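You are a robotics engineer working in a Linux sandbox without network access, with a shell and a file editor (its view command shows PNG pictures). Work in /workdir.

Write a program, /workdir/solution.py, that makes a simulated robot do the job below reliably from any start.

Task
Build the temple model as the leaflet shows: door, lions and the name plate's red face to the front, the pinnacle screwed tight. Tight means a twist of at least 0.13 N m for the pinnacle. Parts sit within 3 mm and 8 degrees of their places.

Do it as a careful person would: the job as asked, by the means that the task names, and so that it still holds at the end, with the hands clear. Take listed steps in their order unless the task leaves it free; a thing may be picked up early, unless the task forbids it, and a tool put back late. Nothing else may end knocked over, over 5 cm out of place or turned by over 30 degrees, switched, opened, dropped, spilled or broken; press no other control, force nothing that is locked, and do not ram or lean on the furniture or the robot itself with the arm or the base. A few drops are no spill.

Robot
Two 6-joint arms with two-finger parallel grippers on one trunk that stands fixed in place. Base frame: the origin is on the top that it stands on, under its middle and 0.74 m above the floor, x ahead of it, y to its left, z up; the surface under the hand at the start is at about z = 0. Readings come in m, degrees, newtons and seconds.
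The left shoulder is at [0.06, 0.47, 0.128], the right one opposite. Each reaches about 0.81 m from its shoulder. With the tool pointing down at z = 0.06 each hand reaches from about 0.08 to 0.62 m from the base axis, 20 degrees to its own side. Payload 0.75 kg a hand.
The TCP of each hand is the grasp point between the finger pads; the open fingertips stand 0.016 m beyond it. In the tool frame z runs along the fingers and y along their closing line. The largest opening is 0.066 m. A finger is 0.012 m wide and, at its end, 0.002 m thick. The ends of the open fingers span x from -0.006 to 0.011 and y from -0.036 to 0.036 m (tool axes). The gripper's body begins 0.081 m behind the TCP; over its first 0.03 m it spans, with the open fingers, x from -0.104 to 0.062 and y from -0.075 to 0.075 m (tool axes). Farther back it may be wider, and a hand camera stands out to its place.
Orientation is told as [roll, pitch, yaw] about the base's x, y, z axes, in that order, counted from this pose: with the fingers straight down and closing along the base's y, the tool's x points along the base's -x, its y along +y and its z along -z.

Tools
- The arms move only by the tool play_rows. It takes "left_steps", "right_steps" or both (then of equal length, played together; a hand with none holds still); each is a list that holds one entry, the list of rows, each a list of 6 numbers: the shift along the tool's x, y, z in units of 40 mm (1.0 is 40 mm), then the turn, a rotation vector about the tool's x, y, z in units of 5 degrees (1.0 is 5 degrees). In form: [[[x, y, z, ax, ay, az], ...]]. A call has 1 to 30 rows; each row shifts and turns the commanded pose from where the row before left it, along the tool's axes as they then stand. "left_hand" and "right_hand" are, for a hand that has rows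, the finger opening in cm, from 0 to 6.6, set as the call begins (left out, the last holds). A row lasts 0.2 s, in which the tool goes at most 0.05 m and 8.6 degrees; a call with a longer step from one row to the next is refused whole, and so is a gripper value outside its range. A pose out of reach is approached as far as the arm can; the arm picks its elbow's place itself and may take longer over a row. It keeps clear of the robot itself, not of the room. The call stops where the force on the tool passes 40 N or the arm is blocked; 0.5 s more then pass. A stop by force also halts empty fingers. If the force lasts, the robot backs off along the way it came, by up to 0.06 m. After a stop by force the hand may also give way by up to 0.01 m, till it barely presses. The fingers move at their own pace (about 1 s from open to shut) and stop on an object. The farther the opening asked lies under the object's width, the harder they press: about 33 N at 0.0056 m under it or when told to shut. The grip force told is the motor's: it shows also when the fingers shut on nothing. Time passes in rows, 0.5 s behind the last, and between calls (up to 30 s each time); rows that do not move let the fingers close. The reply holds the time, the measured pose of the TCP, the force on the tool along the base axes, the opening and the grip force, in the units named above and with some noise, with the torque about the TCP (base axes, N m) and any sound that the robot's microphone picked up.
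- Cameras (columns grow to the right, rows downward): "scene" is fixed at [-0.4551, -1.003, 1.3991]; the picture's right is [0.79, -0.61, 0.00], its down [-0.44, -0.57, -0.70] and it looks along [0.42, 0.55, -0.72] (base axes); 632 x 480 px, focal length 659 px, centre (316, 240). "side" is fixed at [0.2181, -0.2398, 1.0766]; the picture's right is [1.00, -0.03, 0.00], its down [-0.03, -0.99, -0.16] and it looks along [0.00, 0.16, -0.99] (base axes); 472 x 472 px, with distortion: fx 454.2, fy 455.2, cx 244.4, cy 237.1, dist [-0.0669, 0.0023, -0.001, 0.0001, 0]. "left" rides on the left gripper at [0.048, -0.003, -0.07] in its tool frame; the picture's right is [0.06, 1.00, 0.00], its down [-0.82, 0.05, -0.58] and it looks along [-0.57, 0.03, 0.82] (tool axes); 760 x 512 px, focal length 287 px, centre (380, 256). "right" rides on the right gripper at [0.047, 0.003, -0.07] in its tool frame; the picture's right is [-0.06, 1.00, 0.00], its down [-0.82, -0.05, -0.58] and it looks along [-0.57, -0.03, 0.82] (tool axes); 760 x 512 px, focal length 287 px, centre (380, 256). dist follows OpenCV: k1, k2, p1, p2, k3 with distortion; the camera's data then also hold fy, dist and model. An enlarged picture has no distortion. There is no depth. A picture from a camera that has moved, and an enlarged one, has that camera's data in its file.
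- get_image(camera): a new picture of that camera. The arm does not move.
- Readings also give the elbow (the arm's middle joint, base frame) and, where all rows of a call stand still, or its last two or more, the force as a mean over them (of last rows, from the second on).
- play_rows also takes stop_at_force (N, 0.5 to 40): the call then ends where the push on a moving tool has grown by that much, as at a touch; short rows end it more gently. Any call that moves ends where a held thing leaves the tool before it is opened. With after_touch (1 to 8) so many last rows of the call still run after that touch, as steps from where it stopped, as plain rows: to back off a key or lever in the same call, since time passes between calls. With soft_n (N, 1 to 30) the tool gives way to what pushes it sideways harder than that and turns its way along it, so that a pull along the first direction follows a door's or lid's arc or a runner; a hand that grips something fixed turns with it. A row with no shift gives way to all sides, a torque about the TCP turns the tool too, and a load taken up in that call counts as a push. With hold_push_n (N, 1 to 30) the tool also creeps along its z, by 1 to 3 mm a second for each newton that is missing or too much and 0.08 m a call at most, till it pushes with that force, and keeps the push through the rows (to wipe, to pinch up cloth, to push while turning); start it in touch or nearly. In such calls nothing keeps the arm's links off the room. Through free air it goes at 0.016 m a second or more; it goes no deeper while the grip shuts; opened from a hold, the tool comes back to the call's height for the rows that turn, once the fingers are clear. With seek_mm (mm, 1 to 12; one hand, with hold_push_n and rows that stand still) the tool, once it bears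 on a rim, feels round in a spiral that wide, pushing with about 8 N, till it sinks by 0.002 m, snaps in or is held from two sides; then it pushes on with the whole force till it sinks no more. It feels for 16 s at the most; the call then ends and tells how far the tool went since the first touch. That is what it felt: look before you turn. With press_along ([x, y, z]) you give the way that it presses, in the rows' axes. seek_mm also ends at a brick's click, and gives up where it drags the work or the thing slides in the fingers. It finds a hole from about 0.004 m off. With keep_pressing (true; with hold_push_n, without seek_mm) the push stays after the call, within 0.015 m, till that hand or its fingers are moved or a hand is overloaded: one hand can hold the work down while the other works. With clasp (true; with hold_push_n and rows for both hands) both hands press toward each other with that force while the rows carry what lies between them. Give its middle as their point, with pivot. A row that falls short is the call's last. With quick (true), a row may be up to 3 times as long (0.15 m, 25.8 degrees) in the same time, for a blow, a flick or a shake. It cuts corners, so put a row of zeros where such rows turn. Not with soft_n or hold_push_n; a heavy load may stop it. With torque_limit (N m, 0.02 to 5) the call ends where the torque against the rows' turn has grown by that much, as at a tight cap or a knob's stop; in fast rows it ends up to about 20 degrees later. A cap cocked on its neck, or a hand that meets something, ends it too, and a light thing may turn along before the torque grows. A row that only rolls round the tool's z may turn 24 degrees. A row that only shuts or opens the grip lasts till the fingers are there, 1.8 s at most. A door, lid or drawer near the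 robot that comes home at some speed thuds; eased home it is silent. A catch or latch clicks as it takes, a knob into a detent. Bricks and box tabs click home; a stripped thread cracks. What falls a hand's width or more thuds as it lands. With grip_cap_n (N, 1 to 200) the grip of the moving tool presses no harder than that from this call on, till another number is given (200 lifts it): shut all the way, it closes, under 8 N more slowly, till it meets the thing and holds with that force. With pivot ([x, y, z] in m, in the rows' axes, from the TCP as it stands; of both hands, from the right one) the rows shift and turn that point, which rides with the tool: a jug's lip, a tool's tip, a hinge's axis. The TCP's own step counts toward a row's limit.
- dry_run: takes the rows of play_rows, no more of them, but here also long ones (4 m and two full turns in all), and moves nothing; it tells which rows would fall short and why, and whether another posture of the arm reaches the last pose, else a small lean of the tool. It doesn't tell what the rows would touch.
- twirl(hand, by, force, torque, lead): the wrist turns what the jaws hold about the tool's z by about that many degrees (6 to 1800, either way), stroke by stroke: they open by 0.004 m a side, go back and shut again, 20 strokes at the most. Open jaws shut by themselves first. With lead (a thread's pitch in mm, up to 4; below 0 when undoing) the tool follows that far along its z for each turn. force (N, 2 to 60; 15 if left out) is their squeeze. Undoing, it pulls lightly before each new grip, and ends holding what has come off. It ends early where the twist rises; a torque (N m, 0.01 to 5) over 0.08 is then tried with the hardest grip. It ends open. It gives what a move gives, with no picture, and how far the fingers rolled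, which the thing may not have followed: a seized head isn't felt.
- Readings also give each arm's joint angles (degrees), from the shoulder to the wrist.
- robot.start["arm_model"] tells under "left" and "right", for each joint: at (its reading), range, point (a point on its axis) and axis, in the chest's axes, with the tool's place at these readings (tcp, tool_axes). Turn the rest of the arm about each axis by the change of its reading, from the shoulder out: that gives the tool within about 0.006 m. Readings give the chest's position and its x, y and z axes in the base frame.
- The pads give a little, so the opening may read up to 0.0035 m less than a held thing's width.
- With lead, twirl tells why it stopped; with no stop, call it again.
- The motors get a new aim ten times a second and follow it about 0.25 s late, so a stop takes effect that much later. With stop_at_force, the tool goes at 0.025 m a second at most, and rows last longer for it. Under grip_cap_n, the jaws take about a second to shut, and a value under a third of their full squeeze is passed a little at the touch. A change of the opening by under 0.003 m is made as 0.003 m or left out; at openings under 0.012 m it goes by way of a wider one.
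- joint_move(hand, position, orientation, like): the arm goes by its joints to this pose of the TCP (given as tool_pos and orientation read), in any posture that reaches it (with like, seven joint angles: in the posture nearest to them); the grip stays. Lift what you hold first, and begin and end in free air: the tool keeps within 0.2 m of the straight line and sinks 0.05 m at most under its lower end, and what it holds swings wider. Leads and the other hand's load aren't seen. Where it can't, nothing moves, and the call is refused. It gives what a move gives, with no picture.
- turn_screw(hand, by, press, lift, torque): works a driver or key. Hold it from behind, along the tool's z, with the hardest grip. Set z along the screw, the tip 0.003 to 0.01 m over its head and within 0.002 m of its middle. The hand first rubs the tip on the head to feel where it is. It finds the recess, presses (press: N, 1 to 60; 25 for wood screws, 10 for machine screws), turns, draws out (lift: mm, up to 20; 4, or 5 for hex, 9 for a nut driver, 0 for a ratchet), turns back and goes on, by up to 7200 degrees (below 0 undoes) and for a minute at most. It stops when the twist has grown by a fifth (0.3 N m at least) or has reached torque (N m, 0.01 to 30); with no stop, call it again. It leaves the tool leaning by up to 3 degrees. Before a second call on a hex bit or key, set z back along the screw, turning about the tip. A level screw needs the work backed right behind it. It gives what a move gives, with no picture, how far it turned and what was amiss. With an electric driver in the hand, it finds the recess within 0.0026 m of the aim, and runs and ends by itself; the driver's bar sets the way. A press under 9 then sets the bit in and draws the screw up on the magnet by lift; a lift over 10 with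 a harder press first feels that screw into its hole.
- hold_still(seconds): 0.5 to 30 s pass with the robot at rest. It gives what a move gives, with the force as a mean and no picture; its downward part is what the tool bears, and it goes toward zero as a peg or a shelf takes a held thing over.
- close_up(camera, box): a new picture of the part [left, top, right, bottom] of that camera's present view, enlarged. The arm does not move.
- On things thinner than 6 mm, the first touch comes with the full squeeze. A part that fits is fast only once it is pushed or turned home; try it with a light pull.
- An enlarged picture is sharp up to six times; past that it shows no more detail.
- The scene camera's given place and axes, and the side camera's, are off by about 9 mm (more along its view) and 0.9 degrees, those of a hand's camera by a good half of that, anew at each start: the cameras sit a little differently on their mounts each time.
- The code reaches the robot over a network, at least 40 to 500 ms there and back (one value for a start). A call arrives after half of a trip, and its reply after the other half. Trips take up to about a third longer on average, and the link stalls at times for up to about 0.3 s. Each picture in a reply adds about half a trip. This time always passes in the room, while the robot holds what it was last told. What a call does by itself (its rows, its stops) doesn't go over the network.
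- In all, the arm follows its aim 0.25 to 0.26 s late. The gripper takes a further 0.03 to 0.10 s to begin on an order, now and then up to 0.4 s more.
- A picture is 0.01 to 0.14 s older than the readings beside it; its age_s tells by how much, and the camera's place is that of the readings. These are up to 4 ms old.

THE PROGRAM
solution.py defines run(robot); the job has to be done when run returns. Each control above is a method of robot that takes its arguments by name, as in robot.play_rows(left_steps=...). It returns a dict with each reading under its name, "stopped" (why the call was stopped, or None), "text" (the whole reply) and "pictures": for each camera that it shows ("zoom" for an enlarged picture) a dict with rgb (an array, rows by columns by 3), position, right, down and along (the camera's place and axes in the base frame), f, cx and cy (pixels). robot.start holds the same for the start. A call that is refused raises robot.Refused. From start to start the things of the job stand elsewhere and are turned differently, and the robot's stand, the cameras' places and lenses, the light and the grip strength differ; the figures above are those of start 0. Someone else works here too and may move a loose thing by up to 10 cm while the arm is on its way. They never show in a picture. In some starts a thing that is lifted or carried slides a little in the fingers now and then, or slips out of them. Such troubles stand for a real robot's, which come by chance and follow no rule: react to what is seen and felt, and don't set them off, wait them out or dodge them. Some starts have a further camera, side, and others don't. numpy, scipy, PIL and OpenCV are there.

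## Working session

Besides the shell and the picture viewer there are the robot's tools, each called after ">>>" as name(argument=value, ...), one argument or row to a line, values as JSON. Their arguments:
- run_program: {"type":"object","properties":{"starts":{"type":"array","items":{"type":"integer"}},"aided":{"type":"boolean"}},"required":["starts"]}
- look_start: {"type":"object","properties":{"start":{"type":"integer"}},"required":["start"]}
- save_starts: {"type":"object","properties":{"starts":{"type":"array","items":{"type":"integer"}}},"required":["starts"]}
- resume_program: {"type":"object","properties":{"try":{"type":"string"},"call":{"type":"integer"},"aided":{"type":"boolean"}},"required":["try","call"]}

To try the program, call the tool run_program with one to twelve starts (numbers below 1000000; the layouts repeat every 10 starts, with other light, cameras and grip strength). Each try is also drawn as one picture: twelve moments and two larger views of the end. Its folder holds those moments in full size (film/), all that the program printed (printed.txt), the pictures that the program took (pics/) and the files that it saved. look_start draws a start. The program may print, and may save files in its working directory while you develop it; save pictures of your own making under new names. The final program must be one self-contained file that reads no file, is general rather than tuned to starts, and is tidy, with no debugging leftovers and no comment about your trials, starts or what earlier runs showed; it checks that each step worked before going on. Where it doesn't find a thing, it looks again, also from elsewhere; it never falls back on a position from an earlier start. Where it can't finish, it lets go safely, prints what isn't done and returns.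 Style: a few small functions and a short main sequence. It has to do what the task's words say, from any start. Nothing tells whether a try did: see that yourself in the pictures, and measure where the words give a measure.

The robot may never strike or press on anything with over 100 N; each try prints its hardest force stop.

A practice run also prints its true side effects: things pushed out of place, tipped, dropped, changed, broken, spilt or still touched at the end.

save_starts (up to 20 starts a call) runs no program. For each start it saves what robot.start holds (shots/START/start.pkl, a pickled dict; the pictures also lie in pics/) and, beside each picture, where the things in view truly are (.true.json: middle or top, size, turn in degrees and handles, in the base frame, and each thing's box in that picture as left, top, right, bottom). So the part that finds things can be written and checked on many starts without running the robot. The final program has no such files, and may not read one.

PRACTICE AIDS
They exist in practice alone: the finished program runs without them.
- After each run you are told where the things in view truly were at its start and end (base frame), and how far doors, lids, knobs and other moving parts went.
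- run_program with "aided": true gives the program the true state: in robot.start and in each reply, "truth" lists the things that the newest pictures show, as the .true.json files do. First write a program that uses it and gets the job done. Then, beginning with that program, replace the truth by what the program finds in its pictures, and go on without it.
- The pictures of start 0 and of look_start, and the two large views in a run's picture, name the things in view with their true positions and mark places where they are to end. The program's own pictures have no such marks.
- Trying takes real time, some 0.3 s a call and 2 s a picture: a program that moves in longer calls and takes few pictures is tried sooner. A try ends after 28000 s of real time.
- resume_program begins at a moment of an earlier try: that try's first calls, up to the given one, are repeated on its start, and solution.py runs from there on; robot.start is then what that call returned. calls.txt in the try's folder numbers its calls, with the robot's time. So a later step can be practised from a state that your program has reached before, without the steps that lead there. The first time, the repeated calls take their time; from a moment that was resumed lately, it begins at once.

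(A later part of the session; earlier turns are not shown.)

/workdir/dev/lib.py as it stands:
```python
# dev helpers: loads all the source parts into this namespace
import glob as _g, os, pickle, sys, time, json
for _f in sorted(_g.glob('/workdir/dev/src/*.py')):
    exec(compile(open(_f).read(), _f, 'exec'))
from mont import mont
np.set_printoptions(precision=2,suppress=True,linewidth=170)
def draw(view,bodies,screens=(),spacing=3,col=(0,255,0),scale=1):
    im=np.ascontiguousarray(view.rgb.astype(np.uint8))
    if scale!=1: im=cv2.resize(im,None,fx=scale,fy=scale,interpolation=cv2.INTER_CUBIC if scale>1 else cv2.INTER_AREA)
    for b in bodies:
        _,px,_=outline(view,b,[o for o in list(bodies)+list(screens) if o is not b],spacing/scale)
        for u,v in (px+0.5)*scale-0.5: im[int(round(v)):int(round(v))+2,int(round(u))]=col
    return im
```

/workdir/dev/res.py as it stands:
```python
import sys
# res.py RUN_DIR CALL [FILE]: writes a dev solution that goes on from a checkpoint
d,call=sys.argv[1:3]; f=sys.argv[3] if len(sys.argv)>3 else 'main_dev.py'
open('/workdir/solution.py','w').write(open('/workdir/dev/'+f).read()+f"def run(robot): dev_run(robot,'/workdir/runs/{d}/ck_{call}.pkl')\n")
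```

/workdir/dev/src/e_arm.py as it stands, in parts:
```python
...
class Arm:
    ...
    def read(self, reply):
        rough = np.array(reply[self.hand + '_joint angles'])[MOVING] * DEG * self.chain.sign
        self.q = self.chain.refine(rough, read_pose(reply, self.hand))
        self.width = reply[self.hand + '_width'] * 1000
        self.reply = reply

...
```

```bash
cd /workdir/dev; cat src/k_build.py src/m_main.py
```

```text
# ---------------------------------------------------------------- taking and setting down

ROUGH = inv(np.diag([1.3, 1.3, 1.5, 2 * DEG, 2 * DEG, 2.5 * DEG]))
FINE = inv(np.diag([0.4, 0.4, 2.5, 1.3 * DEG, 1.3 * DEG, 1 * DEG]))
ENTERED, LIGHT = 3.5, 5
SEATED = doubt((0.7, 0.7, 0.4), (0.3, 0.3, 2))


def held_pose(arm):
    return arm.tool() @ arm.load.T


def holding(arm, T):
    """The tool's pose that brings the held part to this pose."""
    return T @ inv(arm.load.T)


def look_at_load(arm, covariance):
    """Measures how the part sits in the fingers, where it may have slid and swung. Of a thin part, only an edge shows."""
    if arm.load.kind in ROOFS and arm.width < 15:
        return
    points = apply(held_pose(arm), arm.load.shape.points)
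    view = arm.snap(np.vstack([points, points - 12 * UP]), 12)
    tool, shape = arm.tool(view.q), arm.load.shape
    view.blind, seen = view.blind[:1], Body(shape, tool @ arm.load.T)
    if arm.width < 5:
        match = refit([view], seen, [], doubt((0.1, 1, 0.1), (1.5, 0.1, 1.5), tool[:3, :3]), 5, 0.55)
    else:
        swings = [tool @ swung(PADS, angle * DEG) @ arm.load.T for angle in range(-35, 36, 2)]
        slides = grid(15, 1)[:, [0, 2, 1]] @ tool[:3, :3].T - 10 * UP
        slid = Body(shape, search([view], shape, swings, slides, 1.2)[1])
        matches = refit([view], seen, [], covariance, 5, 0.55), refit([view], slid, [], in_fingers(arm, 1, 2), 3, 0.55) - 0.04
        match, seen = max(matches), (seen, slid)[np.argmax(matches)]
    if match > 0.4:
        arm.load.T = inv(tool) @ seen.T


def check_hold(arm):
    """Looks at the held part, which has to be taken anew if the pads are far from where they took it."""
    look_at_load(arm, in_fingers(arm, 1, 2))
    slip = gap(arm.load.T @ inv(arm.load.taken) @ pose(PADS), pose(PADS))
    if norm(slip[:3]) > 7 or norm(slip[3:]) > 12 * DEG or abs(arm.width - arm.load.width) > 1.2:
        raise Trouble('the %s has slid in the fingers' % arm.load.kind.name)


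def in_fingers(arm, slide, swing):
    tool = arm.tool()
    return doubt((slide, 0.5, slide), (0.7, swing, 0.7), tool[:3, :3], held_pose(arm)[:3, 3] - apply(tool, PADS))


def take(scene, body, move):
    """Looks at a part from above its grasp and shuts the fingers on it; False if it wasn't as it was thought to be."""
    arm, grasp, width = move.arm, move.rock @ move.grasp, move.width
    opening = min(width + move.play, OPEN)
    if opening > arm.width + 20:
        arm.grip(opening)
    go(scene, arm, arm.solve(backed(body.T @ grasp, standoff(body.kind) + 20)))
    if not sight(scene, arm, body, 10, 6):
        return False
    T = body.T @ grasp
    arm.follow(arm.line(backed(T, 8)), 14, **{arm.hand + '_hand': opening / 10})
    arm.settle(backed(T, 8), PADS, ROUGH / 1.5)
    if body.kind is PLATE and width > 5:
        arm.follow(arm.line(lifted(T, -5)), 5, free=False)
        arm.relax()
    else:
        arm.follow(arm.line(T), 6)
        arm.settle(T, PADS, ROUGH)
    arm.grip(0)
    if abs(arm.width + 1.2 - width) > min(3.5, width / 2):
        withdraw(arm, body.kind, opening)
        return False
    T = inv(arm.tool()) @ body.T @ move.rock
    arm.load = Body(body.shape, flat(0, -apply(T @ move.grasp, PADS)[1]) @ T, body.kind)
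    look_at_load(arm, doubt((1.5, 1.5, 0.15), (0.7, 0.7, 2)))
    arm.load.width, arm.load.taken = arm.width, arm.load.T
    return True


def pick_up(scene, body, move):
    if not take(scene, body, move):
        find_again(scene, body)
        return False
    scene.things.remove(body)
    move.arm.follow(move.arm.line(lifted(move.arm.tool(), 28)), 12)
    return True


@contextlib.contextmanager
def held_out(scene, arm, T):
    """Holds the plate out at a pose, where for a while it is one of the things that the other hand looks at."""
    go(scene, arm, arm.solve(holding(arm, T)))
    look_at_load(arm, in_fingers(arm, 1, 2))
    view = arm.snap(apply(held_pose(arm), PLATE.shape.points), 12)
    view.blind = view.blind[:1]
    body = scene.add(PLATE, held_pose(arm), doubt(3, 2), [view])
    try:
        yield body
    finally:
        scene.things.remove(body)


def hand_over(scene, giver, goal):
    """Makes out the plate's front and top, and gives it to the other hand, which takes it by its faces."""
    with held_out(scene, giver, plan_hand_over(scene, giver, goal)[0]) as body:
        if not find_front(scene, body):
            raise Trouble("the name plate's front can't be made out")
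        giver.load.T = giver.load.taken = inv(giver.tool()) @ body.T
    T, move = plan_hand_over(scene, giver, goal)
    with held_out(scene, giver, T) as body:
        if not take(scene, body, move):
            raise Trouble('the other hand has missed the name plate')
    let_go(giver)
    return move


def withdraw(arm, kind, opening):
    arm.grip(opening)
    arm.follow(arm.line(backed(arm.tool(), standoff(kind))), 12)


def let_go(arm):
    """Opens the fingers and backs off; returns where the part was left."""
    arm.relax()
    kind, T, arm.load = arm.load.kind, held_pose(arm), None
    withdraw(arm, kind, arm.width + 11)
    return T


def set_down(scene, arm, goal):
    """Stands the held part on the table."""
    kind = arm.load.kind
    go(scene, arm, arm.solve(holding(arm, lifted(goal, 25))))
    look_at_load(arm, in_fingers(arm, 1, 2))
    arm.follow(arm.line(holding(arm, lifted(goal, -2))), 7, free=False)
    T = let_go(arm)
    scene.add(kind, flat(*T[:2, 3], 0, yaw_of(T)) if T[2, 2] > 0.7 else T)


def enter(arm, rim, lead=(0, 0, 0)):
    """One try at getting the part's leading point into its place from just above; returns where it came to rest, from the rim.

    The shoulder alone takes it past the rim, so that the other joints' friction holds the aim."""
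    q, point = arm.solve(holding(arm, rim)), apply(arm.load.T, lead)
    arc = arm.chain.jacobian(q, point)[:, 1]
    sink, hover = np.eye(6)[1] / -arc[2], arm.tool(q + np.eye(6)[1] * 5.5 / arc[2])
    aside = pose(-7 * rim[:3, 0]) @ hover if arm.load.kind is STAIR else hover
    arm.follow([*arm.line(aside), arm.solve(hover)], 10)
    arm.settle(hover, point, FINE @ (np.eye(6) - np.outer(arc / arc[2] * (1, 1, 0, 1, 1, 1), np.eye(6)[2])))

    def rest():
        return apply(held_pose(arm), lead) - apply(rim, lead)

    inside = arm.q + sink * (rest()[2] + 4)
    give = 0.008 * norm((rim[:3, 3] - arm.chain.shoulder)[:2])
    deeper = arm.solve(holding(arm, lifted(rim, -give))) - q
    arm.follow([inside, inside + 0.85 * deeper], 7, free=False)
    if -ENTERED < rest()[2] < -0.7 and arm.load.kind is not PLATE:
        arm.follow([inside + 2.2 * deeper], 7, free=False)
    return rest()


def push_in(arm, goal):
    """Enters the part and pushes it home, stirring it if it catches; returns where it entered and whether it got there."""
    rest = enter(arm, lifted(goal, arm.load.kind.goes_in))
    if rest[2] < -ENTERED:
        for x, y in [(1.2 * (arm.load.kind is STAIR), 0), (0, 2), (0, -2), (2, 0), (-2, 0)]:
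            arm.follow(arm.line(holding(arm, goal @ flat(x, y, -5))), 5, free=False)
            if gap(held_pose(arm), goal)[2] < 2.4:
                return rest, True
    return rest, False


def rub(arm, goal):
    """Takes the part toward a pose with so light a grip that it slides in the fingers wherever it bears on something."""
    arm.relax()
    arm.grip(0, LIGHT)
    arm.follow(arm.line(holding(arm, goal)), 4, free=False)
    arm.relax()


def right_plate(arm):
    """Lets go, and stands the plate up in its slot's play: the fingertips close in on its top edge without taking it."""
    T = lifted(arm.tool(), 9)
    arm.grip(12)
    arm.follow(arm.line(T), 6)
    arm.settle(T, PADS, 2 * ROUGH)
    arm.grip(4.8)


def slot_in(arm, goal):
    """Squares the plate on the base, dips one corner into the slot, draws that to the slot's end and levels the plate."""
    stand = goal @ flat(-7, 0, SLOT_DEPTH)
    arm.follow(arm.line(holding(arm, lifted(stand, 12))), 10)
    rub(arm, lifted(stand, -1.5))
    arm.grip(0)
    arm.follow(arm.line(holding(arm, lifted(stand, 9))), 7)
    look_at_load(arm, None)
    side = np.copysign(1, inv(arm.load.T)[1, 3])

    def dipped(beyond, height):
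        return goal @ pose((0, side * (40 + beyond), height), rot((-side * 6 * DEG, 0, 0))) @ flat(0, -40 * side)

    rest = enter(arm, dipped(-5, SLOT_DEPTH), (0, 40 * side, 0))
    if rest[2] > -4.2:
        return rest, False
    arm.follow(arm.line(holding(arm, dipped(1.5, 1.5))), 3, free=False)
    rub(arm, goal @ flat(0, 1.5 * side, -2.5))
    right_plate(arm)
    return rest, True


def insert(scene, arm, anchor, offset):
    """Feels for the part's place, each time where it is likeliest."""
    kind = arm.load.kind
    guesses = RANDOM.normal(size=(500, 3)) * RANDOM.choice((0.6, 1.4), (500, 1))
    axes = scene.base.T[:3, :1] if kind is PLATE else np.eye(3)[:, :2]
    guesses, odds, aim = guesses @ axes @ axes.T, np.ones(500), np.zeros(3)
    near = norm(guesses[:, None] - guesses, axis=2) < 0.7
    for _ in range(10):
        check_hold(arm)
        if kind.shape.size[0] < 60:
            sight(scene, arm, anchor, 10 if anchor is scene.base else 3)
        rest, home = (slot_in if kind is PLATE else push_in)(arm, pose(aim) @ anchor.T @ offset)
        if home or kind is PINNACLE and (rest[2] < -ENTERED or abs(arm.width - arm.load.width) > 1.2):
            return
        odds *= 1 - 0.85 * (norm((guesses - aim - rest) @ axes, axis=1) < 0.7)
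        aim = guesses[(near @ odds).argmax()]
        arm.follow(arm.line(holding(arm, lifted(anchor.T @ offset, kind.goes_in + 22))), 10)
    raise Trouble("the %s won't go into its place" % kind.name)


def seat_of(scene, seat):
    """The thing that a seat lies on, and the seat in that thing's frame."""
    below = [body for body in scene.things if body.placed and body.kind.top and body.kind.turns]
    if seat[2, 3] < TERRACE_TOP or not below:
        return scene.base, seat
    anchor = max(below, key=lambda body: body.T[2, 3])
    return anchor, inv(anchor.seat) @ seat


def next_move(scene, body, seat):
    """A part's next move, which is direct if it ends in the seat. With no seat, it is only stood out of the way."""
    kind, seated = body.kind, seat is not None and (body.upright or body.kind is PLATE)
    if seated:
        goals = scene.base.T @ turns_of(seat, range(0, 360, 360 // (kind.turns or 12)))
    else:
        goals = table_poses(scene, body, aslant(kind, [0, 18, -18] + [-40] * (kind is STAIR)))
    if body.lies_flat:
        move = plan_pinch(scene, body)
    else:
        move = plan_move(scene, body, goals, seated, []) or plan_move(scene, body, goals, seated, spare_grasps(scene, body))
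    if move is None and kind in ROOFS and not body.upright:
        move = plan_flip(scene, body)
    if move is None:
        scene.lose(body)
        scene.decoys.append(body)
        raise Trouble("the %s can't be taken where it seems to be" % kind.name)
    return move


def carry(scene, body, seat):
    """Moves a part to its seat, or else to where it can be taken better."""
    kind = body.kind
    if kind in FRONTS and (body.upright or kind is PLATE) and not body.lies_flat and not find_front(scene, body):
        found = find_again(scene, body)
        if kind is PLATE or norm(found.middle - body.middle) > 5:
            return
        body, seat = found, None
    move = next_move(scene, body, seat)
    if move.direct and kind in TOWER and norm(gap(body.T, move.goal)[:2]) > 130:
        go(scene, move.arm, move.arm.solve(lifted(move.goal, kind.goes_in + 22) @ move.grasp))
        sight(scene, move.arm, seat_of(scene, seat)[0], 8)
    if not pick_up(scene, body, move):
        return
    if body.lies_flat:
        move = hand_over(scene, move.arm, scene.base.T @ seat)
    if not move.direct:
        return set_down(scene, move.arm, move.goal)
    turn = round(yaw_of(inv(scene.base.T) @ move.goal) / DEG / 30) * 30
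    arm, seat = move.arm, turns_of(seat, [turn])[0]
    anchor, offset = seat_of(scene, seat)
    go(scene, arm, arm.solve(holding(arm, lifted(anchor.T @ offset, kind.goes_in + 22))))
    insert(scene, arm, anchor, offset)
    let_go(arm)
    check_seat(scene, arm, scene.add(kind, anchor.T @ offset, SEATED), seat)


def is_at(body, goal, ray):
    """Whether a part is at its goal; along the ray it is known less well. The plate is judged by its top edge."""
    if body.kind is PLATE:
        across, along, up = apply(inv(goal) @ body.T, [(0, -40, 30), (0, 40, 30)]).T
        return abs(across.mean()) < 2 and abs(along.mean()) < 4 and 26 < up.mean() < 32.3 and np.ptp(up) < 4
    miss, tilt = body.middle - apply(goal, body.shape.middle), body.T[:3, 2] @ goal[:3, :2]
    miss = (miss - 0.5 * ray * (ray @ miss)) * (0.7, 0.7, 1 if miss[2] > 0 else 0.5)
    return norm(miss) < 2.4 and norm(tilt) < max(3 * DEG, 1.7 / body.shape.reach)


def check_seat(scene, arm, body, seat):
    """Looks whether the part sits in its place, and more closely if it doesn't seem to."""
    view, body.seat = arm.snap(body.points, 12), seat
    seen = body.kind is not PLATE and measure(scene, view, body, 5, 0)
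    if seen and is_at(seen, body.T, unit(seen.middle - view.T[:3, 3])):
        learn(scene, view, body, seen)
        return True
    sight(scene, arm, scene.base, 12, 3)
    goal, body = body.T, find_again(scene, body, view)
    if is_at(body, goal, 0 * UP):
        scene.move(body, goal, SEATED)
        body.seat = seat
    return body.placed


def review(scene):
    """Looks whether the parts that a falling one may have hit are still in their seats."""
    for body in sorted([body for body in scene.things if body.placed and body.kind is not STAIR], key=lambda body: -body.T[2, 3]):
        arm = by_nearness(scene, body.middle)[0]
        covered_up = body.kind in TOWER and any(other.placed and other.T[2, 3] > body.T[2, 3] for other in scene.things)
        if not covered_up and face(scene, arm, body, 105 + body.shape.reach):
            check_seat(scene, arm, body, body.seat)


def stand_down(scene, arm):
    """Leaves the held part on a free place, upright if it can."""
    body = Body(arm.load.shape, held_pose(arm), arm.load.kind)
    poses = np.array(table_poses(scene, body, body.kind.rests[:5] + aslant(body.kind, [44] * (body.kind in ROOFS))))
    moves = Moves(scene, body, [(inv(arm.load.taken), arm.load.width)], lifted(poses, 3))
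    moves.cost += 10 * (poses[:, None, 2, 2] < 0.9)
    moves.cost[scene.arms.index(scene.other(arm))] = np.inf
    best = moves.best()
    if best is None:
        raise Trouble('there is no room to leave the %s' % body.kind.name)
    set_down(scene, arm, poses[best[1]])


def on_rod(scene, kind, T, height):
    """Whether this is the pinnacle, on the rod or up to so high over it. Once it is on, it would lift the top storey along."""
    miss = gap(T, scene.base.T @ STEPS[-1][1])
    return kind is PINNACLE and T[2, 2] > 0.95 and norm(miss[:2]) < 5 and miss[2] < height


def empty_hand(scene, arm):
    """Notes a part that has left the fingers as lost, and stands down one that hasn't."""
    if arm.emptied or arm.load and on_rod(scene, arm.load.kind, held_pose(arm), 35):
        scene.lost.append((arm.load.kind, held_pose(arm)[:3, 3]))
        arm.load = None
    if arm.load:
        stand_down(scene, arm)
    elif arm.width < 25:
        arm.grip(33)


def recover(scene):
    """After a mishap: empties the hands, looks whether the base has moved, for what is lost, and at what it may have hit."""
    for arm in scene.arms:
        empty_hand(scene, arm)
    arm = by_nearness(scene, scene.base.middle)[0]
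    if face(scene, arm, scene.base, 210):
        sight(scene, arm, scene.base, 25, 9)
    falls = [near for _, near in scene.lost] + [body.middle for body in find_lost(scene)]
    if any(norm((near - scene.base.middle)[:2]) < 170 for near in falls):
        review(scene)


def steps_left(scene):
    filled = [body.seat[:3, 3] for body in scene.things if body.placed]
    return [(kind, seat) for kind, seat in STEPS if all(norm(seat[:3, 3] - place) > 1 for place in filled)]


def advance(scene):
    """One move toward the first step that isn't done; other loose parts that lie on the base are taken off first."""
    kind, seat = steps_left(scene)[0]
    loose = [body for body in scene.things if body.kind.grips and not body.placed]
    part = min((body for body in loose if body.kind is kind), key=lambda body: norm(body.middle - apply(scene.base.T, seat[:3, 3])))
    strays = [body for body in loose if body is not part and body.kind is not PLATE
              and (np.abs(apply(inv(scene.base.T), body.middle)[:2]) < BASE.shape.size[:2] / 2).all()]
    if on_rod(scene, kind, part.T, 4):
        scene.move(part, scene.base.T @ seat, SEATED)
        part.seat = seat
    elif strays:
        carry(scene, strays[0], None)
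    else:
        carry(scene, part, seat)


def assemble(scene):
    """Fills the seats in the leaflet's order, taking stock after each mishap, till a step has had too many tries."""
    tries, upset = collections.Counter(), False
    while steps_left(scene):
        step = len(STEPS) - len(steps_left(scene))
        tries[step] += 1
        if tries[step] > 16:
            raise Trouble("the %s can't be got into its place" % steps_left(scene)[0][0].name)
        try:
            (recover if upset else advance)(scene)
            upset = False
        except Trouble as trouble:
            print(trouble)
            upset = True


# ---------------------------------------------------------------- the job

def clear_hands(scene):
    """Stands down whatever is still held and takes both hands away."""
    for arm in scene.arms:
        try:
            empty_hand(scene, arm)
            park(scene, arm)
        except (Trouble, arm.robot.Refused) as trouble:
            print(trouble)


def run(robot):
    scene = Scene([Arm(robot, hand) for hand in ('left', 'right')])
    try:
        survey(scene)
        assemble(scene)
        screw_tight(scene)
        print('The temple is built.')
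    except (Trouble, robot.Refused) as trouble:
        left = ['putting in the ' + kind.name for kind, _ in steps_left(scene)] + ['screwing the pinnacle tight']
        print('Stopped: %s. Not done: %s.' % (trouble, ', '.join(left)))
    clear_hands(scene)
```

```bash
cd /workdir/runs/037_start167; ls; cat printed.txt | tail -30; cat log.txt | tail -40 | cut -c1-260; tail -12 calls.txt | cut -c1-250; cd /workdir/dev; cat src/e_arm.py; sed -n 120,170p harness.py
```

```text
calls.txt
ck_578.pkl
film
film.png
fit_001_small_roof.jpg
log.txt
pics
plays.pkl
printed.txt
solution.py
Traceback (most recent call last):
  File "solution.py", line 5, in run
    def run(robot): dev_run(robot,'/workdir/runs/036_start167/ck_570.pkl')
                    ~~~~~~~^^^^^^^^^^^^^^^^^^^^^^^^^^^^^^^^^^^^^^^^^^^^^^^
  File "<string>", line 152, in dev_run
  File "/workdir/dev/src/m_main.py", line 9, in clear_hands
    empty_hand(scene, arm)
    ~~~~~~~~~~^^^^^^^^^^^^
  File "/workdir/dev/src/k_build.py", line 346, in empty_hand
    if arm.emptied or arm.load and on_rod(scene, arm.load.kind, held_pose(arm), 35):
       ^^^^^^^^^^^
  File "/workdir/dev/src/e_arm.py", line 78, in emptied
    return self.load and self.width < min(3, 0.3 * self.load.width)
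                                                   ^^^^^^^^^^^^^^^
AttributeError: 'Body' object has no attribute 'width'
[570 t=0 r=685] PLAN small roof [493. 102.  27.] left lean 74 (60, array([416., 150.,  26.])) rock -35 [-28.  -1.   4.] False
[571 t=1103 r=687]   grip 66 -> 65.8 0.1
[573 t=1110 r=691]   go left 2 [517. 152.  86.]
[574 t=1110 r=691]   fit 1 measure small_roof left m=0.86 [ 0.33  0.37  0.3   0.    0.29 -0.05]
[574 t=1110 r=691]   measure small_roof [ 0.33  0.37  0.3   0.    0.29 -0.05]
[577 t=1116 r=695]   settle True 1 [-0.03  0.33 -0.2   0.24 -0.16  0.3 ]
[578 t=1118 r=696]   grip 0 -> 8.1 32.7
[578 t=1118 r=696]   LOAD small roof [0. 0. 0. 0. 0. 0.]
[578 t=1118 r=696] Traceback (most recent call last):
  File "<string>", line 149, in dev_run
  File "/workdir/dev/src/k_build.py", line 397, in assemble
    (recover if upset else advance)(scene)
    ~~~~~~~~~~~~~~~~~~~~~~~~~~~~~~~^^^^^^^
  File "<string>", line 136, in advance
  File "/workdir/dev/src/k_build.py", line 385, in advance
    carry(scene, part, seat)
    ~~~~~^^^^^^^^^^^^^^^^^^^
  File "/workdir/dev/src/k_build.py", line 276, in carry
    if not pick_up(scene, body, move):
           ~~~~~~~^^^^^^^^^^^^^^^^^^^
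  File "/workdir/dev/src/k_build.py", line 83, in pick_up
    if not take(scene, body, move):
           ~~~~^^^^^^^^^^^^^^^^^^^
  File "/workdir/dev/src/k_build.py", line 77, in take
    look_at_load(arm, doubt((1.5, 1.5, 0.15), (0.7, 0.7, 2)))
    ~~~~~~~~~~~~^^^^^^^^^^^^^^^^^^^^^^^^^^^^^^^^^^^^^^^^^^^^^
  File "<string>", line 131, in look_at_load
IndexError: list index out of range

[578 t=1118 r=696] CHECKPOINT 578 failed
567 1090.3 s joint_move
568 1097.4 s play_rows
569 1098.4 s play_rows
570 1098.7 s close_up
571 1102.9 s play_rows
572 1103.9 s joint_move
573 1110.1 s play_rows
574 1110.3 s close_up
575 1112.8 s play_rows
576 1114.8 s play_rows
577 1116.2 s play_rows
578 1118.0 s play_rows


# ---------------------------------------------------------------- one arm

SAG = np.array([0, -2.4, -1.4, -2.4, -1.3, 0]) * DEG
FRICTION = np.array([0.11, 0.08, 0.3, 0.14, 0.15, 0.16]) * DEG
LOAD_FRICTION = np.array([0, 1.42, 0, 0, 0, 0]) * DEG
SCATTER = 0.12 * DEG
SUBSETS = np.array(list(itertools.product((0, 1), repeat=6))[1:], float)
OPEN = 66


class Trouble(Exception):
    """A step did not work."""


class Arm:
    """Angles q are those that the motors read; poses are true ones, by way of the calibration.

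    The calibration holds 6 joint offsets, 6 joints' flex, the camera's twist on its mount and the stand's twist."""

    SPREAD = np.r_[np.array([1, 1, 1, 3, 3, 3, 0.01, 1.2, 1.2, 1, 1, 0.01]) * DEG, 5, 5, 6, np.full(3, 0.5 * DEG),
                   1.5, 1.5, 1.5, np.full(3, 0.25 * DEG)]

    def __init__(self, robot, hand):
        self.robot, self.hand, self.chain = robot, hand, Chain(robot.start, hand)
        self.mount = inv(read_pose(robot.start, hand)) @ camera_pose(robot.start['pictures'][hand])
        self.lens = {key: robot.start['pictures'][hand][key] for key in ('f', 'cx', 'cy')}
        self.errors, self.lead, self.load = np.zeros(24), np.zeros((2, 6)), None
        self.table = np.zeros(2)
        self.read(robot.start)
        self.aim = self.q

    def read(self, reply):
        rough = np.array(reply[self.hand + '_joint angles'])[MOVING] * DEG * self.chain.sign
        self.q = self.chain.refine(rough, read_pose(reply, self.hand))
        self.width = reply[self.hand + '_width'] * 1000
        self.reply = reply

    # -------- calibrated kinematics

    @property
    def stand(self):
        return nudged(pose(self.chain.shoulder), self.errors[18:]) @ pose(-self.chain.shoulder)

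    def true_angles(self, q):
        return q + self.errors[:6] + self.errors[6:12] * self.chain.levers(q)

    def tool(self, q=None):
        return self.stand @ self.chain.forward(self.true_angles(self.q if q is None else q))

    @property
    def eye(self):
        """The camera's pose in the tool's frame."""
        return nudged(self.mount, self.errors[12:18])

    def camera(self, q):
        return self.tool(q) @ self.eye

    def solve(self, T):
        q = self.chain.inverse(inv(self.stand) @ T)
        return 2 * q - self.true_angles(q)

    def sensitivity(self, q, point):
        """The twist, about a point, that each calibration value gives to the camera."""
        points, axes, T = self.chain.frames(self.true_angles(q))
        joints = np.c_[np.cross(axes, point - points), axes].T
        mount = carried(T[:3, :3], point - apply(T, self.eye[:3, 3]))
        return np.c_[joints, joints * self.chain.levers(q), mount, carried(np.eye(3), point - self.chain.shoulder)]

    @property
    def twist(self):
        """The torque (N m) against the wrist's clockwise turn."""
        return -np.dot(self.reply[self.hand + '_torque'], self.chain.forward(self.q)[:3, 2])

    @property
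    def emptied(self):
        return self.load and self.width < min(3, 0.3 * self.load.width)

    def riders(self):
        held = [(self.load.shape, self.load.T)] if self.load else []
        return [(fingers(round(self.width)), np.eye(4))] + held

    # -------- pictures

    def picture(self, box):
        data = self.robot.close_up(camera=self.hand, box=box)['pictures']['zoom']
        return View(data, self, self.chain.refine(self.q, camera_pose(data) @ inv(self.mount)))

    def snap(self, points, margin):
        """A picture, enlarged on these points of the room."""
        local = apply(inv(self.camera(self.q)), points)
        centre, depth = np.array([self.lens['cx'], self.lens['cy']]), np.maximum(local[:, 2:], 20)
        pixels, pad = local[:, :2] / depth * self.lens['f'] + centre, margin / depth * self.lens['f']
        low, high = np.clip((pixels - pad).min(0), 0, 2 * centre), np.clip((pixels + pad).max(0), 0, 2 * centre)
        half = centre * max(1 / 6, *((high - low) / 2 / centre))
        middle = np.clip((low + high) / 2, half, 2 * centre - half)
        return self.picture([int(round(v)) for v in (*(middle - half), *(middle + half))])

    # -------- motion

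    def command(self, q, way):
        """The motors' aim that brings the joints to q when they move this way (-1 to 1)."""
        levers = self.chain.levers(q)
        down, up = self.lead + np.outer((-1, 1), FRICTION + LOAD_FRICTION * np.abs(levers))
        return q + SAG * levers + (up + down) / 2 + way * (up - down) / 2

    def sync(self):
        """Sets the commanded pose anew, in free air; rows only shift it, so that their errors add up."""
        aim = self.command(self.q, 0)
        T = self.chain.forward(aim)
        angles = Rotation.from_matrix(T[:3, :3] @ DOWN).as_euler('xyz', degrees=True)
        like = np.insert(aim * self.chain.sign / DEG, 2, 0)
        with contextlib.suppress(self.robot.Refused):
            self.read(self.robot.joint_move(hand=self.hand, position=(T[:3, 3] / 1000).tolist(),
                                            orientation=angles.tolist(), like=like.tolist()))
            self.aim = aim

    def play(self, aims, **options):
        """Sends the motors through these aims, a row each; False if the robot stopped on the way."""
        rows = []
        for aim in aims:
            step = inv(self.chain.forward(self.aim)) @ self.chain.forward(aim)
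            parts = int(max(norm(step[:3, 3]) / 46, norm(rotvec(step[:3, :3])) / DEG / 8.2)) + 1
            poses = [self.chain.forward(q) for q in np.linspace(self.aim, aim, parts + 1)]
            steps = [inv(a) @ b for a, b in zip(poses, poses[1:])]
            rows += [np.r_[s[:3, 3] / 40, rotvec(s[:3, :3]) / DEG / 5].round(6).tolist() for s in steps]
            self.aim = aim
        for first in range(0, len(rows), 30):
            self.read(self.robot.play_rows(**{self.hand + '_steps': [rows[first:first + 30]]}, **options))
            stopped = self.reply['stopped']
            if stopped:
                self.read(self.robot.hold_still(seconds=1))
                self.aim = self.q
            if self.emptied:
                raise Trouble('the %s slipped out of the fingers' % self.load.kind.name)
            if stopped:
                return False
        return True

    def follow(self, path, speed=32.0, free=True, **options):
        """Goes through joint angles at up to so many mm a row. A free arm comes to rest at the end and learns its friction."""
        path = np.vstack([self.q] + [np.linspace(a, b, 7)[1:] for a, b in zip([self.q, *path], path)])
        poses = [self.chain.forward(q) for q in path]
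        steps = np.array([gap(a, b) for a, b in zip(poses, poses[1:])])
        length = np.r_[0, np.cumsum(np.maximum(norm(steps[:, :3], axis=1) / speed, norm(steps[:, 3:], axis=1) / DEG / 7) + 1e-6)]
        count = int(length[-1] + min(1.5, 2 * length[-1])) + 1
        pace = np.minimum(1, (np.minimum(np.arange(count), np.arange(count)[::-1]) + 0.7) / 2.2)
        marks = np.r_[0, np.cumsum(pace)] / pace.sum() * length[-1]
        goals = np.array([np.interp(marks, length, column) for column in path.T]).T
        ways = np.clip(np.diff(goals, axis=0) / (0.04 * DEG), -1, 1)
        aims = [self.command(q, way) for q, way in zip(goals[1:], ways)]
        if not self.play(aims + aims[-1:] + [self.command(path[-1], 0)] * free, **options):
            return False
        if free:
            self.learn(path[-1], ways[-1])
        return True

    def learn(self, goal, way):
        self.lead += 0.3 * np.clip(goal - self.q, -0.5 * DEG, 0.5 * DEG) * np.array([way <= -1, way >= 1])

    def line(self, T, start=None):
        """Joint angles along the straight way to a pose."""
        start = self.tool() if start is None else start
        twist = gap(T, start)
        shares = np.linspace(0, 1, int(norm(twist[:3]) / 12 + norm(twist[3:]) / DEG / 6) + 2)[1:]
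        return self.solve(np.array([nudged(start, twist * share) for share in shares]))

    def settle(self, T, point, weight):
        """Nudges as few joints as will do till a point of the tool is where the pose has it, the weighted error under 1."""
        lead, errors = self.lead.copy(), [0] * 3
        for _ in range(10):
            error = weight @ gap(T @ pose(point), self.tool() @ pose(point))
            errors.append(norm(error))
            if errors[-1] < 1:
                return True
            if min(errors[-4:]) > 3:
                break
            J = weight @ self.chain.jacobian(self.true_angles(self.q), point) * SUBSETS[:, None]
            steps = np.linalg.solve(J.transpose(0, 2, 1) @ J + np.eye(6) / (3 * DEG) ** 2, J.transpose(0, 2, 1) @ error[:, None])
            left = ((error - (J @ steps)[..., 0]) ** 2).sum(1) + (J ** 2).sum((1, 2)) * SCATTER ** 2 * 0.6
            step = steps[left.argmin(), :, 0]
            goal, way = self.q + step, np.sign(step.round(6))
            pulse = self.command(goal, np.where(way == 0, (0, -0.4, 0, 0, 0, 0), way))
            if not self.play([pulse, pulse, self.command(goal, 0)]):
                break
            self.learn(goal, way)
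        self.lead = lead
        return False

    def relax(self):
        """Takes the push off what the hand bears on."""
        self.play([self.command(self.q, 0.5 * np.sign(self.aim - self.command(self.q, 0)))])

    def grip(self, width, force=200):
        self.play([self.aim], grip_cap_n=force, **{self.hand + '_hand': round(min(width, OPEN) / 10, 2)})
    extra=[l for l in a.reply['text'].split('\n') if not l.startswith(('t:','left_','right_','chest','truth'))]
    if extra and extra!=LAST.get('extra') and 'all' not in extra[0][:40]: log('EXTRA',str(extra)[:300])
    LAST['extra']=extra
    return r
Arm.play=_p
_lal2=look_at_load
def look_at_load(arm,cov):
    T=arm.load.T; _snap=arm.snap; got=[]
    arm.snap=lambda *a:got.append(_snap(*a)) or got[0]
    try: _lal2(arm,cov)
    finally: del arm.snap
    v=got[0]; cv2.imwrite(f'load_{N[0]}.jpg',v.rgb,[1,97])
    with open('loads.pkl','ab') as o: pickle.dump(dict(n=N[0],kind=arm.load.kind.name,f=v.f,centre=v.centre,cam=v.T,tool=arm.tool(v.q),width=arm.width,before=T,after=arm.load.T,cov=cov,table=arm.table,truth=[t for t in arm.robot.truth if NAMES.get(t['name']) is arm.load.kind]),o)
_advance=advance
def advance(scene):
    n=len(steps_left(scene)); name=steps_left(scene)[0][0].name
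    _advance(scene)
    if len(steps_left(scene))<n: checkpoint(scene,f'step {len(STEPS)-n} {name}')
_recover=recover
def recover(scene):
    _recover(scene); checkpoint(scene,'recovered')
def dev_run(robot,path=None,before=None):
    robot=Counted(robot)
    try:
        if path: scene=restore(path,robot)
        else:
            scene=Scene([Arm(robot,h) for h in('left','right')])
            survey(scene); checkpoint(scene,'survey')
        if before: before(scene)
        assemble(scene); screw_tight(scene); log('DONE')
    except Exception:
        import traceback; log(traceback.format_exc()); checkpoint(scene,'failed')
    clear_hands(scene)
```

View /workdir/runs/037_start167/film.png

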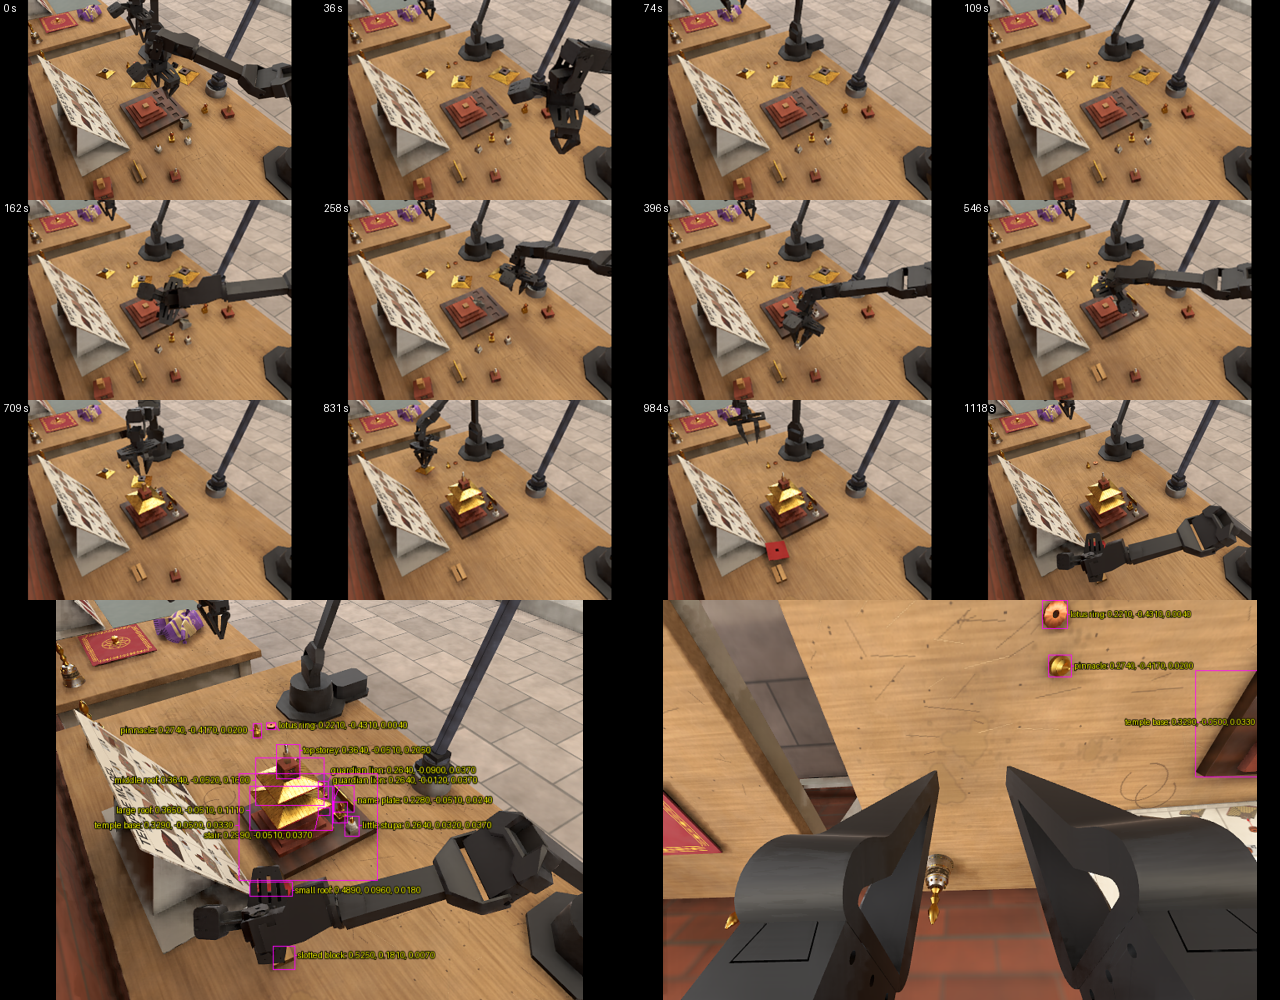

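```bash
cd /workdir/dev; python - <<'E'
s=open('harness.py').read()
s=s.replace("    finally: del arm.snap\n    v=got[0]","    finally: del arm.snap\n    if not got: return\n    v=got[0]")
open('harness.py','w').write(s)
E
python res.py 036_start167 570; cat ../solution.py
```

```text
import sys
sys.path.insert(0,'/workdir/dev')
exec(open('/workdir/dev/lib.py').read()); exec(open('/workdir/dev/harness.py').read())
run=dev_run
def run(robot): dev_run(robot,'/workdir/runs/036_start167/ck_570.pkl')
```

>>> resume_program(
  try="036_start167",
  call=570,
  aided=true,
)

```text
start 167: the program ran to its end; ended at 1748 s after 352 calls; force stops 0; side effects: none; picture: runs/038_start167/film.png
truly, at the start (base frame, m): stair middle [0.257, 0.095, 0.025], turned -92.0 degrees; guardian lion middle [0.135, 0.075, 0.025], turned -103.0 degrees; guardian lion middle [0.347, 0.123, 0.025], turned -27.0 degrees; little stupa middle [0.416, 0.134, 0.025], turned 113.0 degrees; little stupa middle [0.298, 0.165, 0.025], turned 174.0 degrees; name plate middle [0.524, 0.177, 0.02], turned -94.0 degrees; ground storey middle [0.65, 0.172, 0.041], turned -15.0 degrees; large roof middle [0.05, -0.191, 0.015], turned 20.0 degrees; middle storey middle [0.06, 0.143, 0.03], turned -18.0 degrees; middle roof middle [0.271, -0.263, 0.013], turned 54.0 degrees; top storey middle [0.424, 0.257, 0.032], turned -108.0 degrees; small roof middle [0.404, -0.433, 0.013], turned 29.0 degrees; lotus ring middle [0.221, -0.431, 0.004], turned 125.0 degrees; pinnacle middle [0.274, -0.417, 0.02], turned -102.0 degrees; temple base middle [0.328, -0.05, 0.033], turned -90.0 degrees; slotted block middle [0.524, 0.177, 0.007], turned -94.0 degrees
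truly, at the end (base frame, m): stair middle [0.298, -0.051, 0.037], turned -90.0 degrees; guardian lion middle [0.264, -0.012, 0.037], turned -90.0 degrees; guardian lion middle [0.264, -0.09, 0.037], turned -90.0 degrees; little stupa middle [0.264, -0.134, 0.037], turned 0.0 degrees; little stupa middle [0.264, 0.032, 0.037], turned 180.0 degrees; name plate middle [0.228, -0.051, 0.024], turned -90.0 degrees; large roof middle [0.365, -0.051, 0.111], turned -93.0 degrees; middle roof middle [0.364, -0.051, 0.16], turned -4.0 degrees; top storey middle [0.365, -0.051, 0.205], turned -92.0 degrees; small roof middle [0.365, -0.051, 0.207], turned -180.0 degrees; lotus ring middle [0.364, -0.051, 0.224], turned -41.0 degrees; pinnacle middle [0.365, -0.051, 0.248], turned 89.0 degrees; hand bell middle [0.66, -0.62, 0.068], turned -125.0 degrees; timber offcut middle [0.66, 0.53, 0.018], turned -55.0 degrees
```

```bash
cd /workdir/dev; cat ../runs/038_start167/printed.txt; cat lg.sh; ./lg.sh 038_start167 "PLAN|CHECK|grip|Trouble|DONE|LOAD|find|FOUND" 200 | head -70
```

```text
#!/bin/bash
# lg.sh RUN [pattern] : short log after the survey
for d in /workdir/runs/$1*; do echo "== $d"; (grep -q 'CHECKPOINT.*survey' $d/log.txt && sed -n '/CHECKPOINT.*survey/,$p' $d/log.txt || cat $d/log.txt) | grep -E "${2:-.}" | sed 's/ t=[0-9]* r=[0-9]*//; s/array//g; s/np.float64//g; s/  */ /g; s/name plate/plate/' | cut -c1-${3:-170}; done
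== /workdir/runs/038_start167
[570] PLAN small roof [493. 102. 27.] left lean 74 (60, ([416., 150., 26.])) rock -35 [-28. -1. 4.] False
[571] grip 66 -> 65.8 0.0
[581] grip 0 -> 8.1 33.3
[581] LOAD small roof [0. 0. 0. 0. 0. 0.]
[585] LOAD small roof [0. 0. 0. 0. 0. 0.]
[588] grip 18.6 -> 18.5 0.2
[589] PLAN small roof [416. 150. 0.] left lean 35 (35, ([368., -52., 193.])) rock 0 [ 0. 0. 25.] True
[599] grip 0 -> 22.700000000000003 33.5
[600] LOAD small roof [ 0.38 0.27 0.05 0.21 -0.05 0.15]
[605] LOAD small roof [-0.04 0.03 0.04 -0.14 0.1 0.01]
[618] grip 33.7 -> 33.9 0.2
[620] CHECKPOINT 620 step 11 small roof
[620] PLAN lotus ring [ 224. -433. 0.] right lean 10 (10, ([368., -52., 218.])) rock 0 [0. 0. 7.] True
[633] grip 0 -> 23.2 32.8
[634] LOAD lotus ring [-1.07 -0.32 -0.01 -0.02 -0.02 0.01]
[639] LOAD lotus ring [-0.08 -0.04 -0.22 -0.04 0.03 0.01]
[647] grip 34.2 -> 34.2 0.1
[649] CHECKPOINT 649 step 12 lotus ring
[649] PLAN pinnacle [ 276. -420. 0.] right lean 17 (17, ([368., -52., 230.])) rock 0 [0. 0. 8.] True
[659] grip 0 -> 22.4 33.7
[660] LOAD pinnacle [-1.04 -0.08 -0. 0.05 0.63 -0.01]
[665] LOAD pinnacle [ 0.1 0.09 -0.14 0.25 -0.28 -0. ]
[676] grip 32.8 -> 32.800000000000004 0.1
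[678] CHECKPOINT 678 step 13 pinnacle
[679] grip 46 -> 45.900000000000006 0.0
[688] grip 0 -> 22.700000000000003 32.9
[696] grip 36 -> 35.8 0.1
[701] grip 0 -> 22.700000000000003 33.3
[709] grip 36 -> 35.8 0.1
[721] grip 0 -> 22.4 33.0
[729] grip 36 -> 36.4 0.1
[736] grip 0 -> 21.3 33.7
[744] grip 36 -> 36.4 0.0
[749] grip 0 -> 21.3 32.9
[757] grip 36 -> 36.4 0.0
[768] grip 0 -> 21.3 33.1
[777] grip 36 -> 36.4 0.0
[781] grip 0 -> 22.700000000000003 32.4
[790] grip 36 -> 35.6 0.1
[796] grip 0 -> 22.4 32.9
[804] grip 36 -> 36.1 0.1
[810] grip 0 -> 21.6 32.8
[819] grip 36 -> 35.6 0.1
[825] grip 0 -> 21.8 32.8
[834] grip 36 -> 35.6 0.1
[843] grip 0 -> 22.700000000000003 32.5
[851] grip 36 -> 35.8 0.0
[855] grip 0 -> 22.4 33.1
[863] grip 36 -> 35.6 0.1
[870] grip 0 -> 21.8 32.7
[879] grip 36 -> 35.6 0.1
[884] grip 0 -> 22.1 33.1
[893] grip 36 -> 35.6 0.0
[897] grip 0 -> 22.4 33.0
[915] grip 46 -> 46.199999999999996 0.1
[918] grip 46 -> 46.199999999999996 0.0
[920] DONE
```

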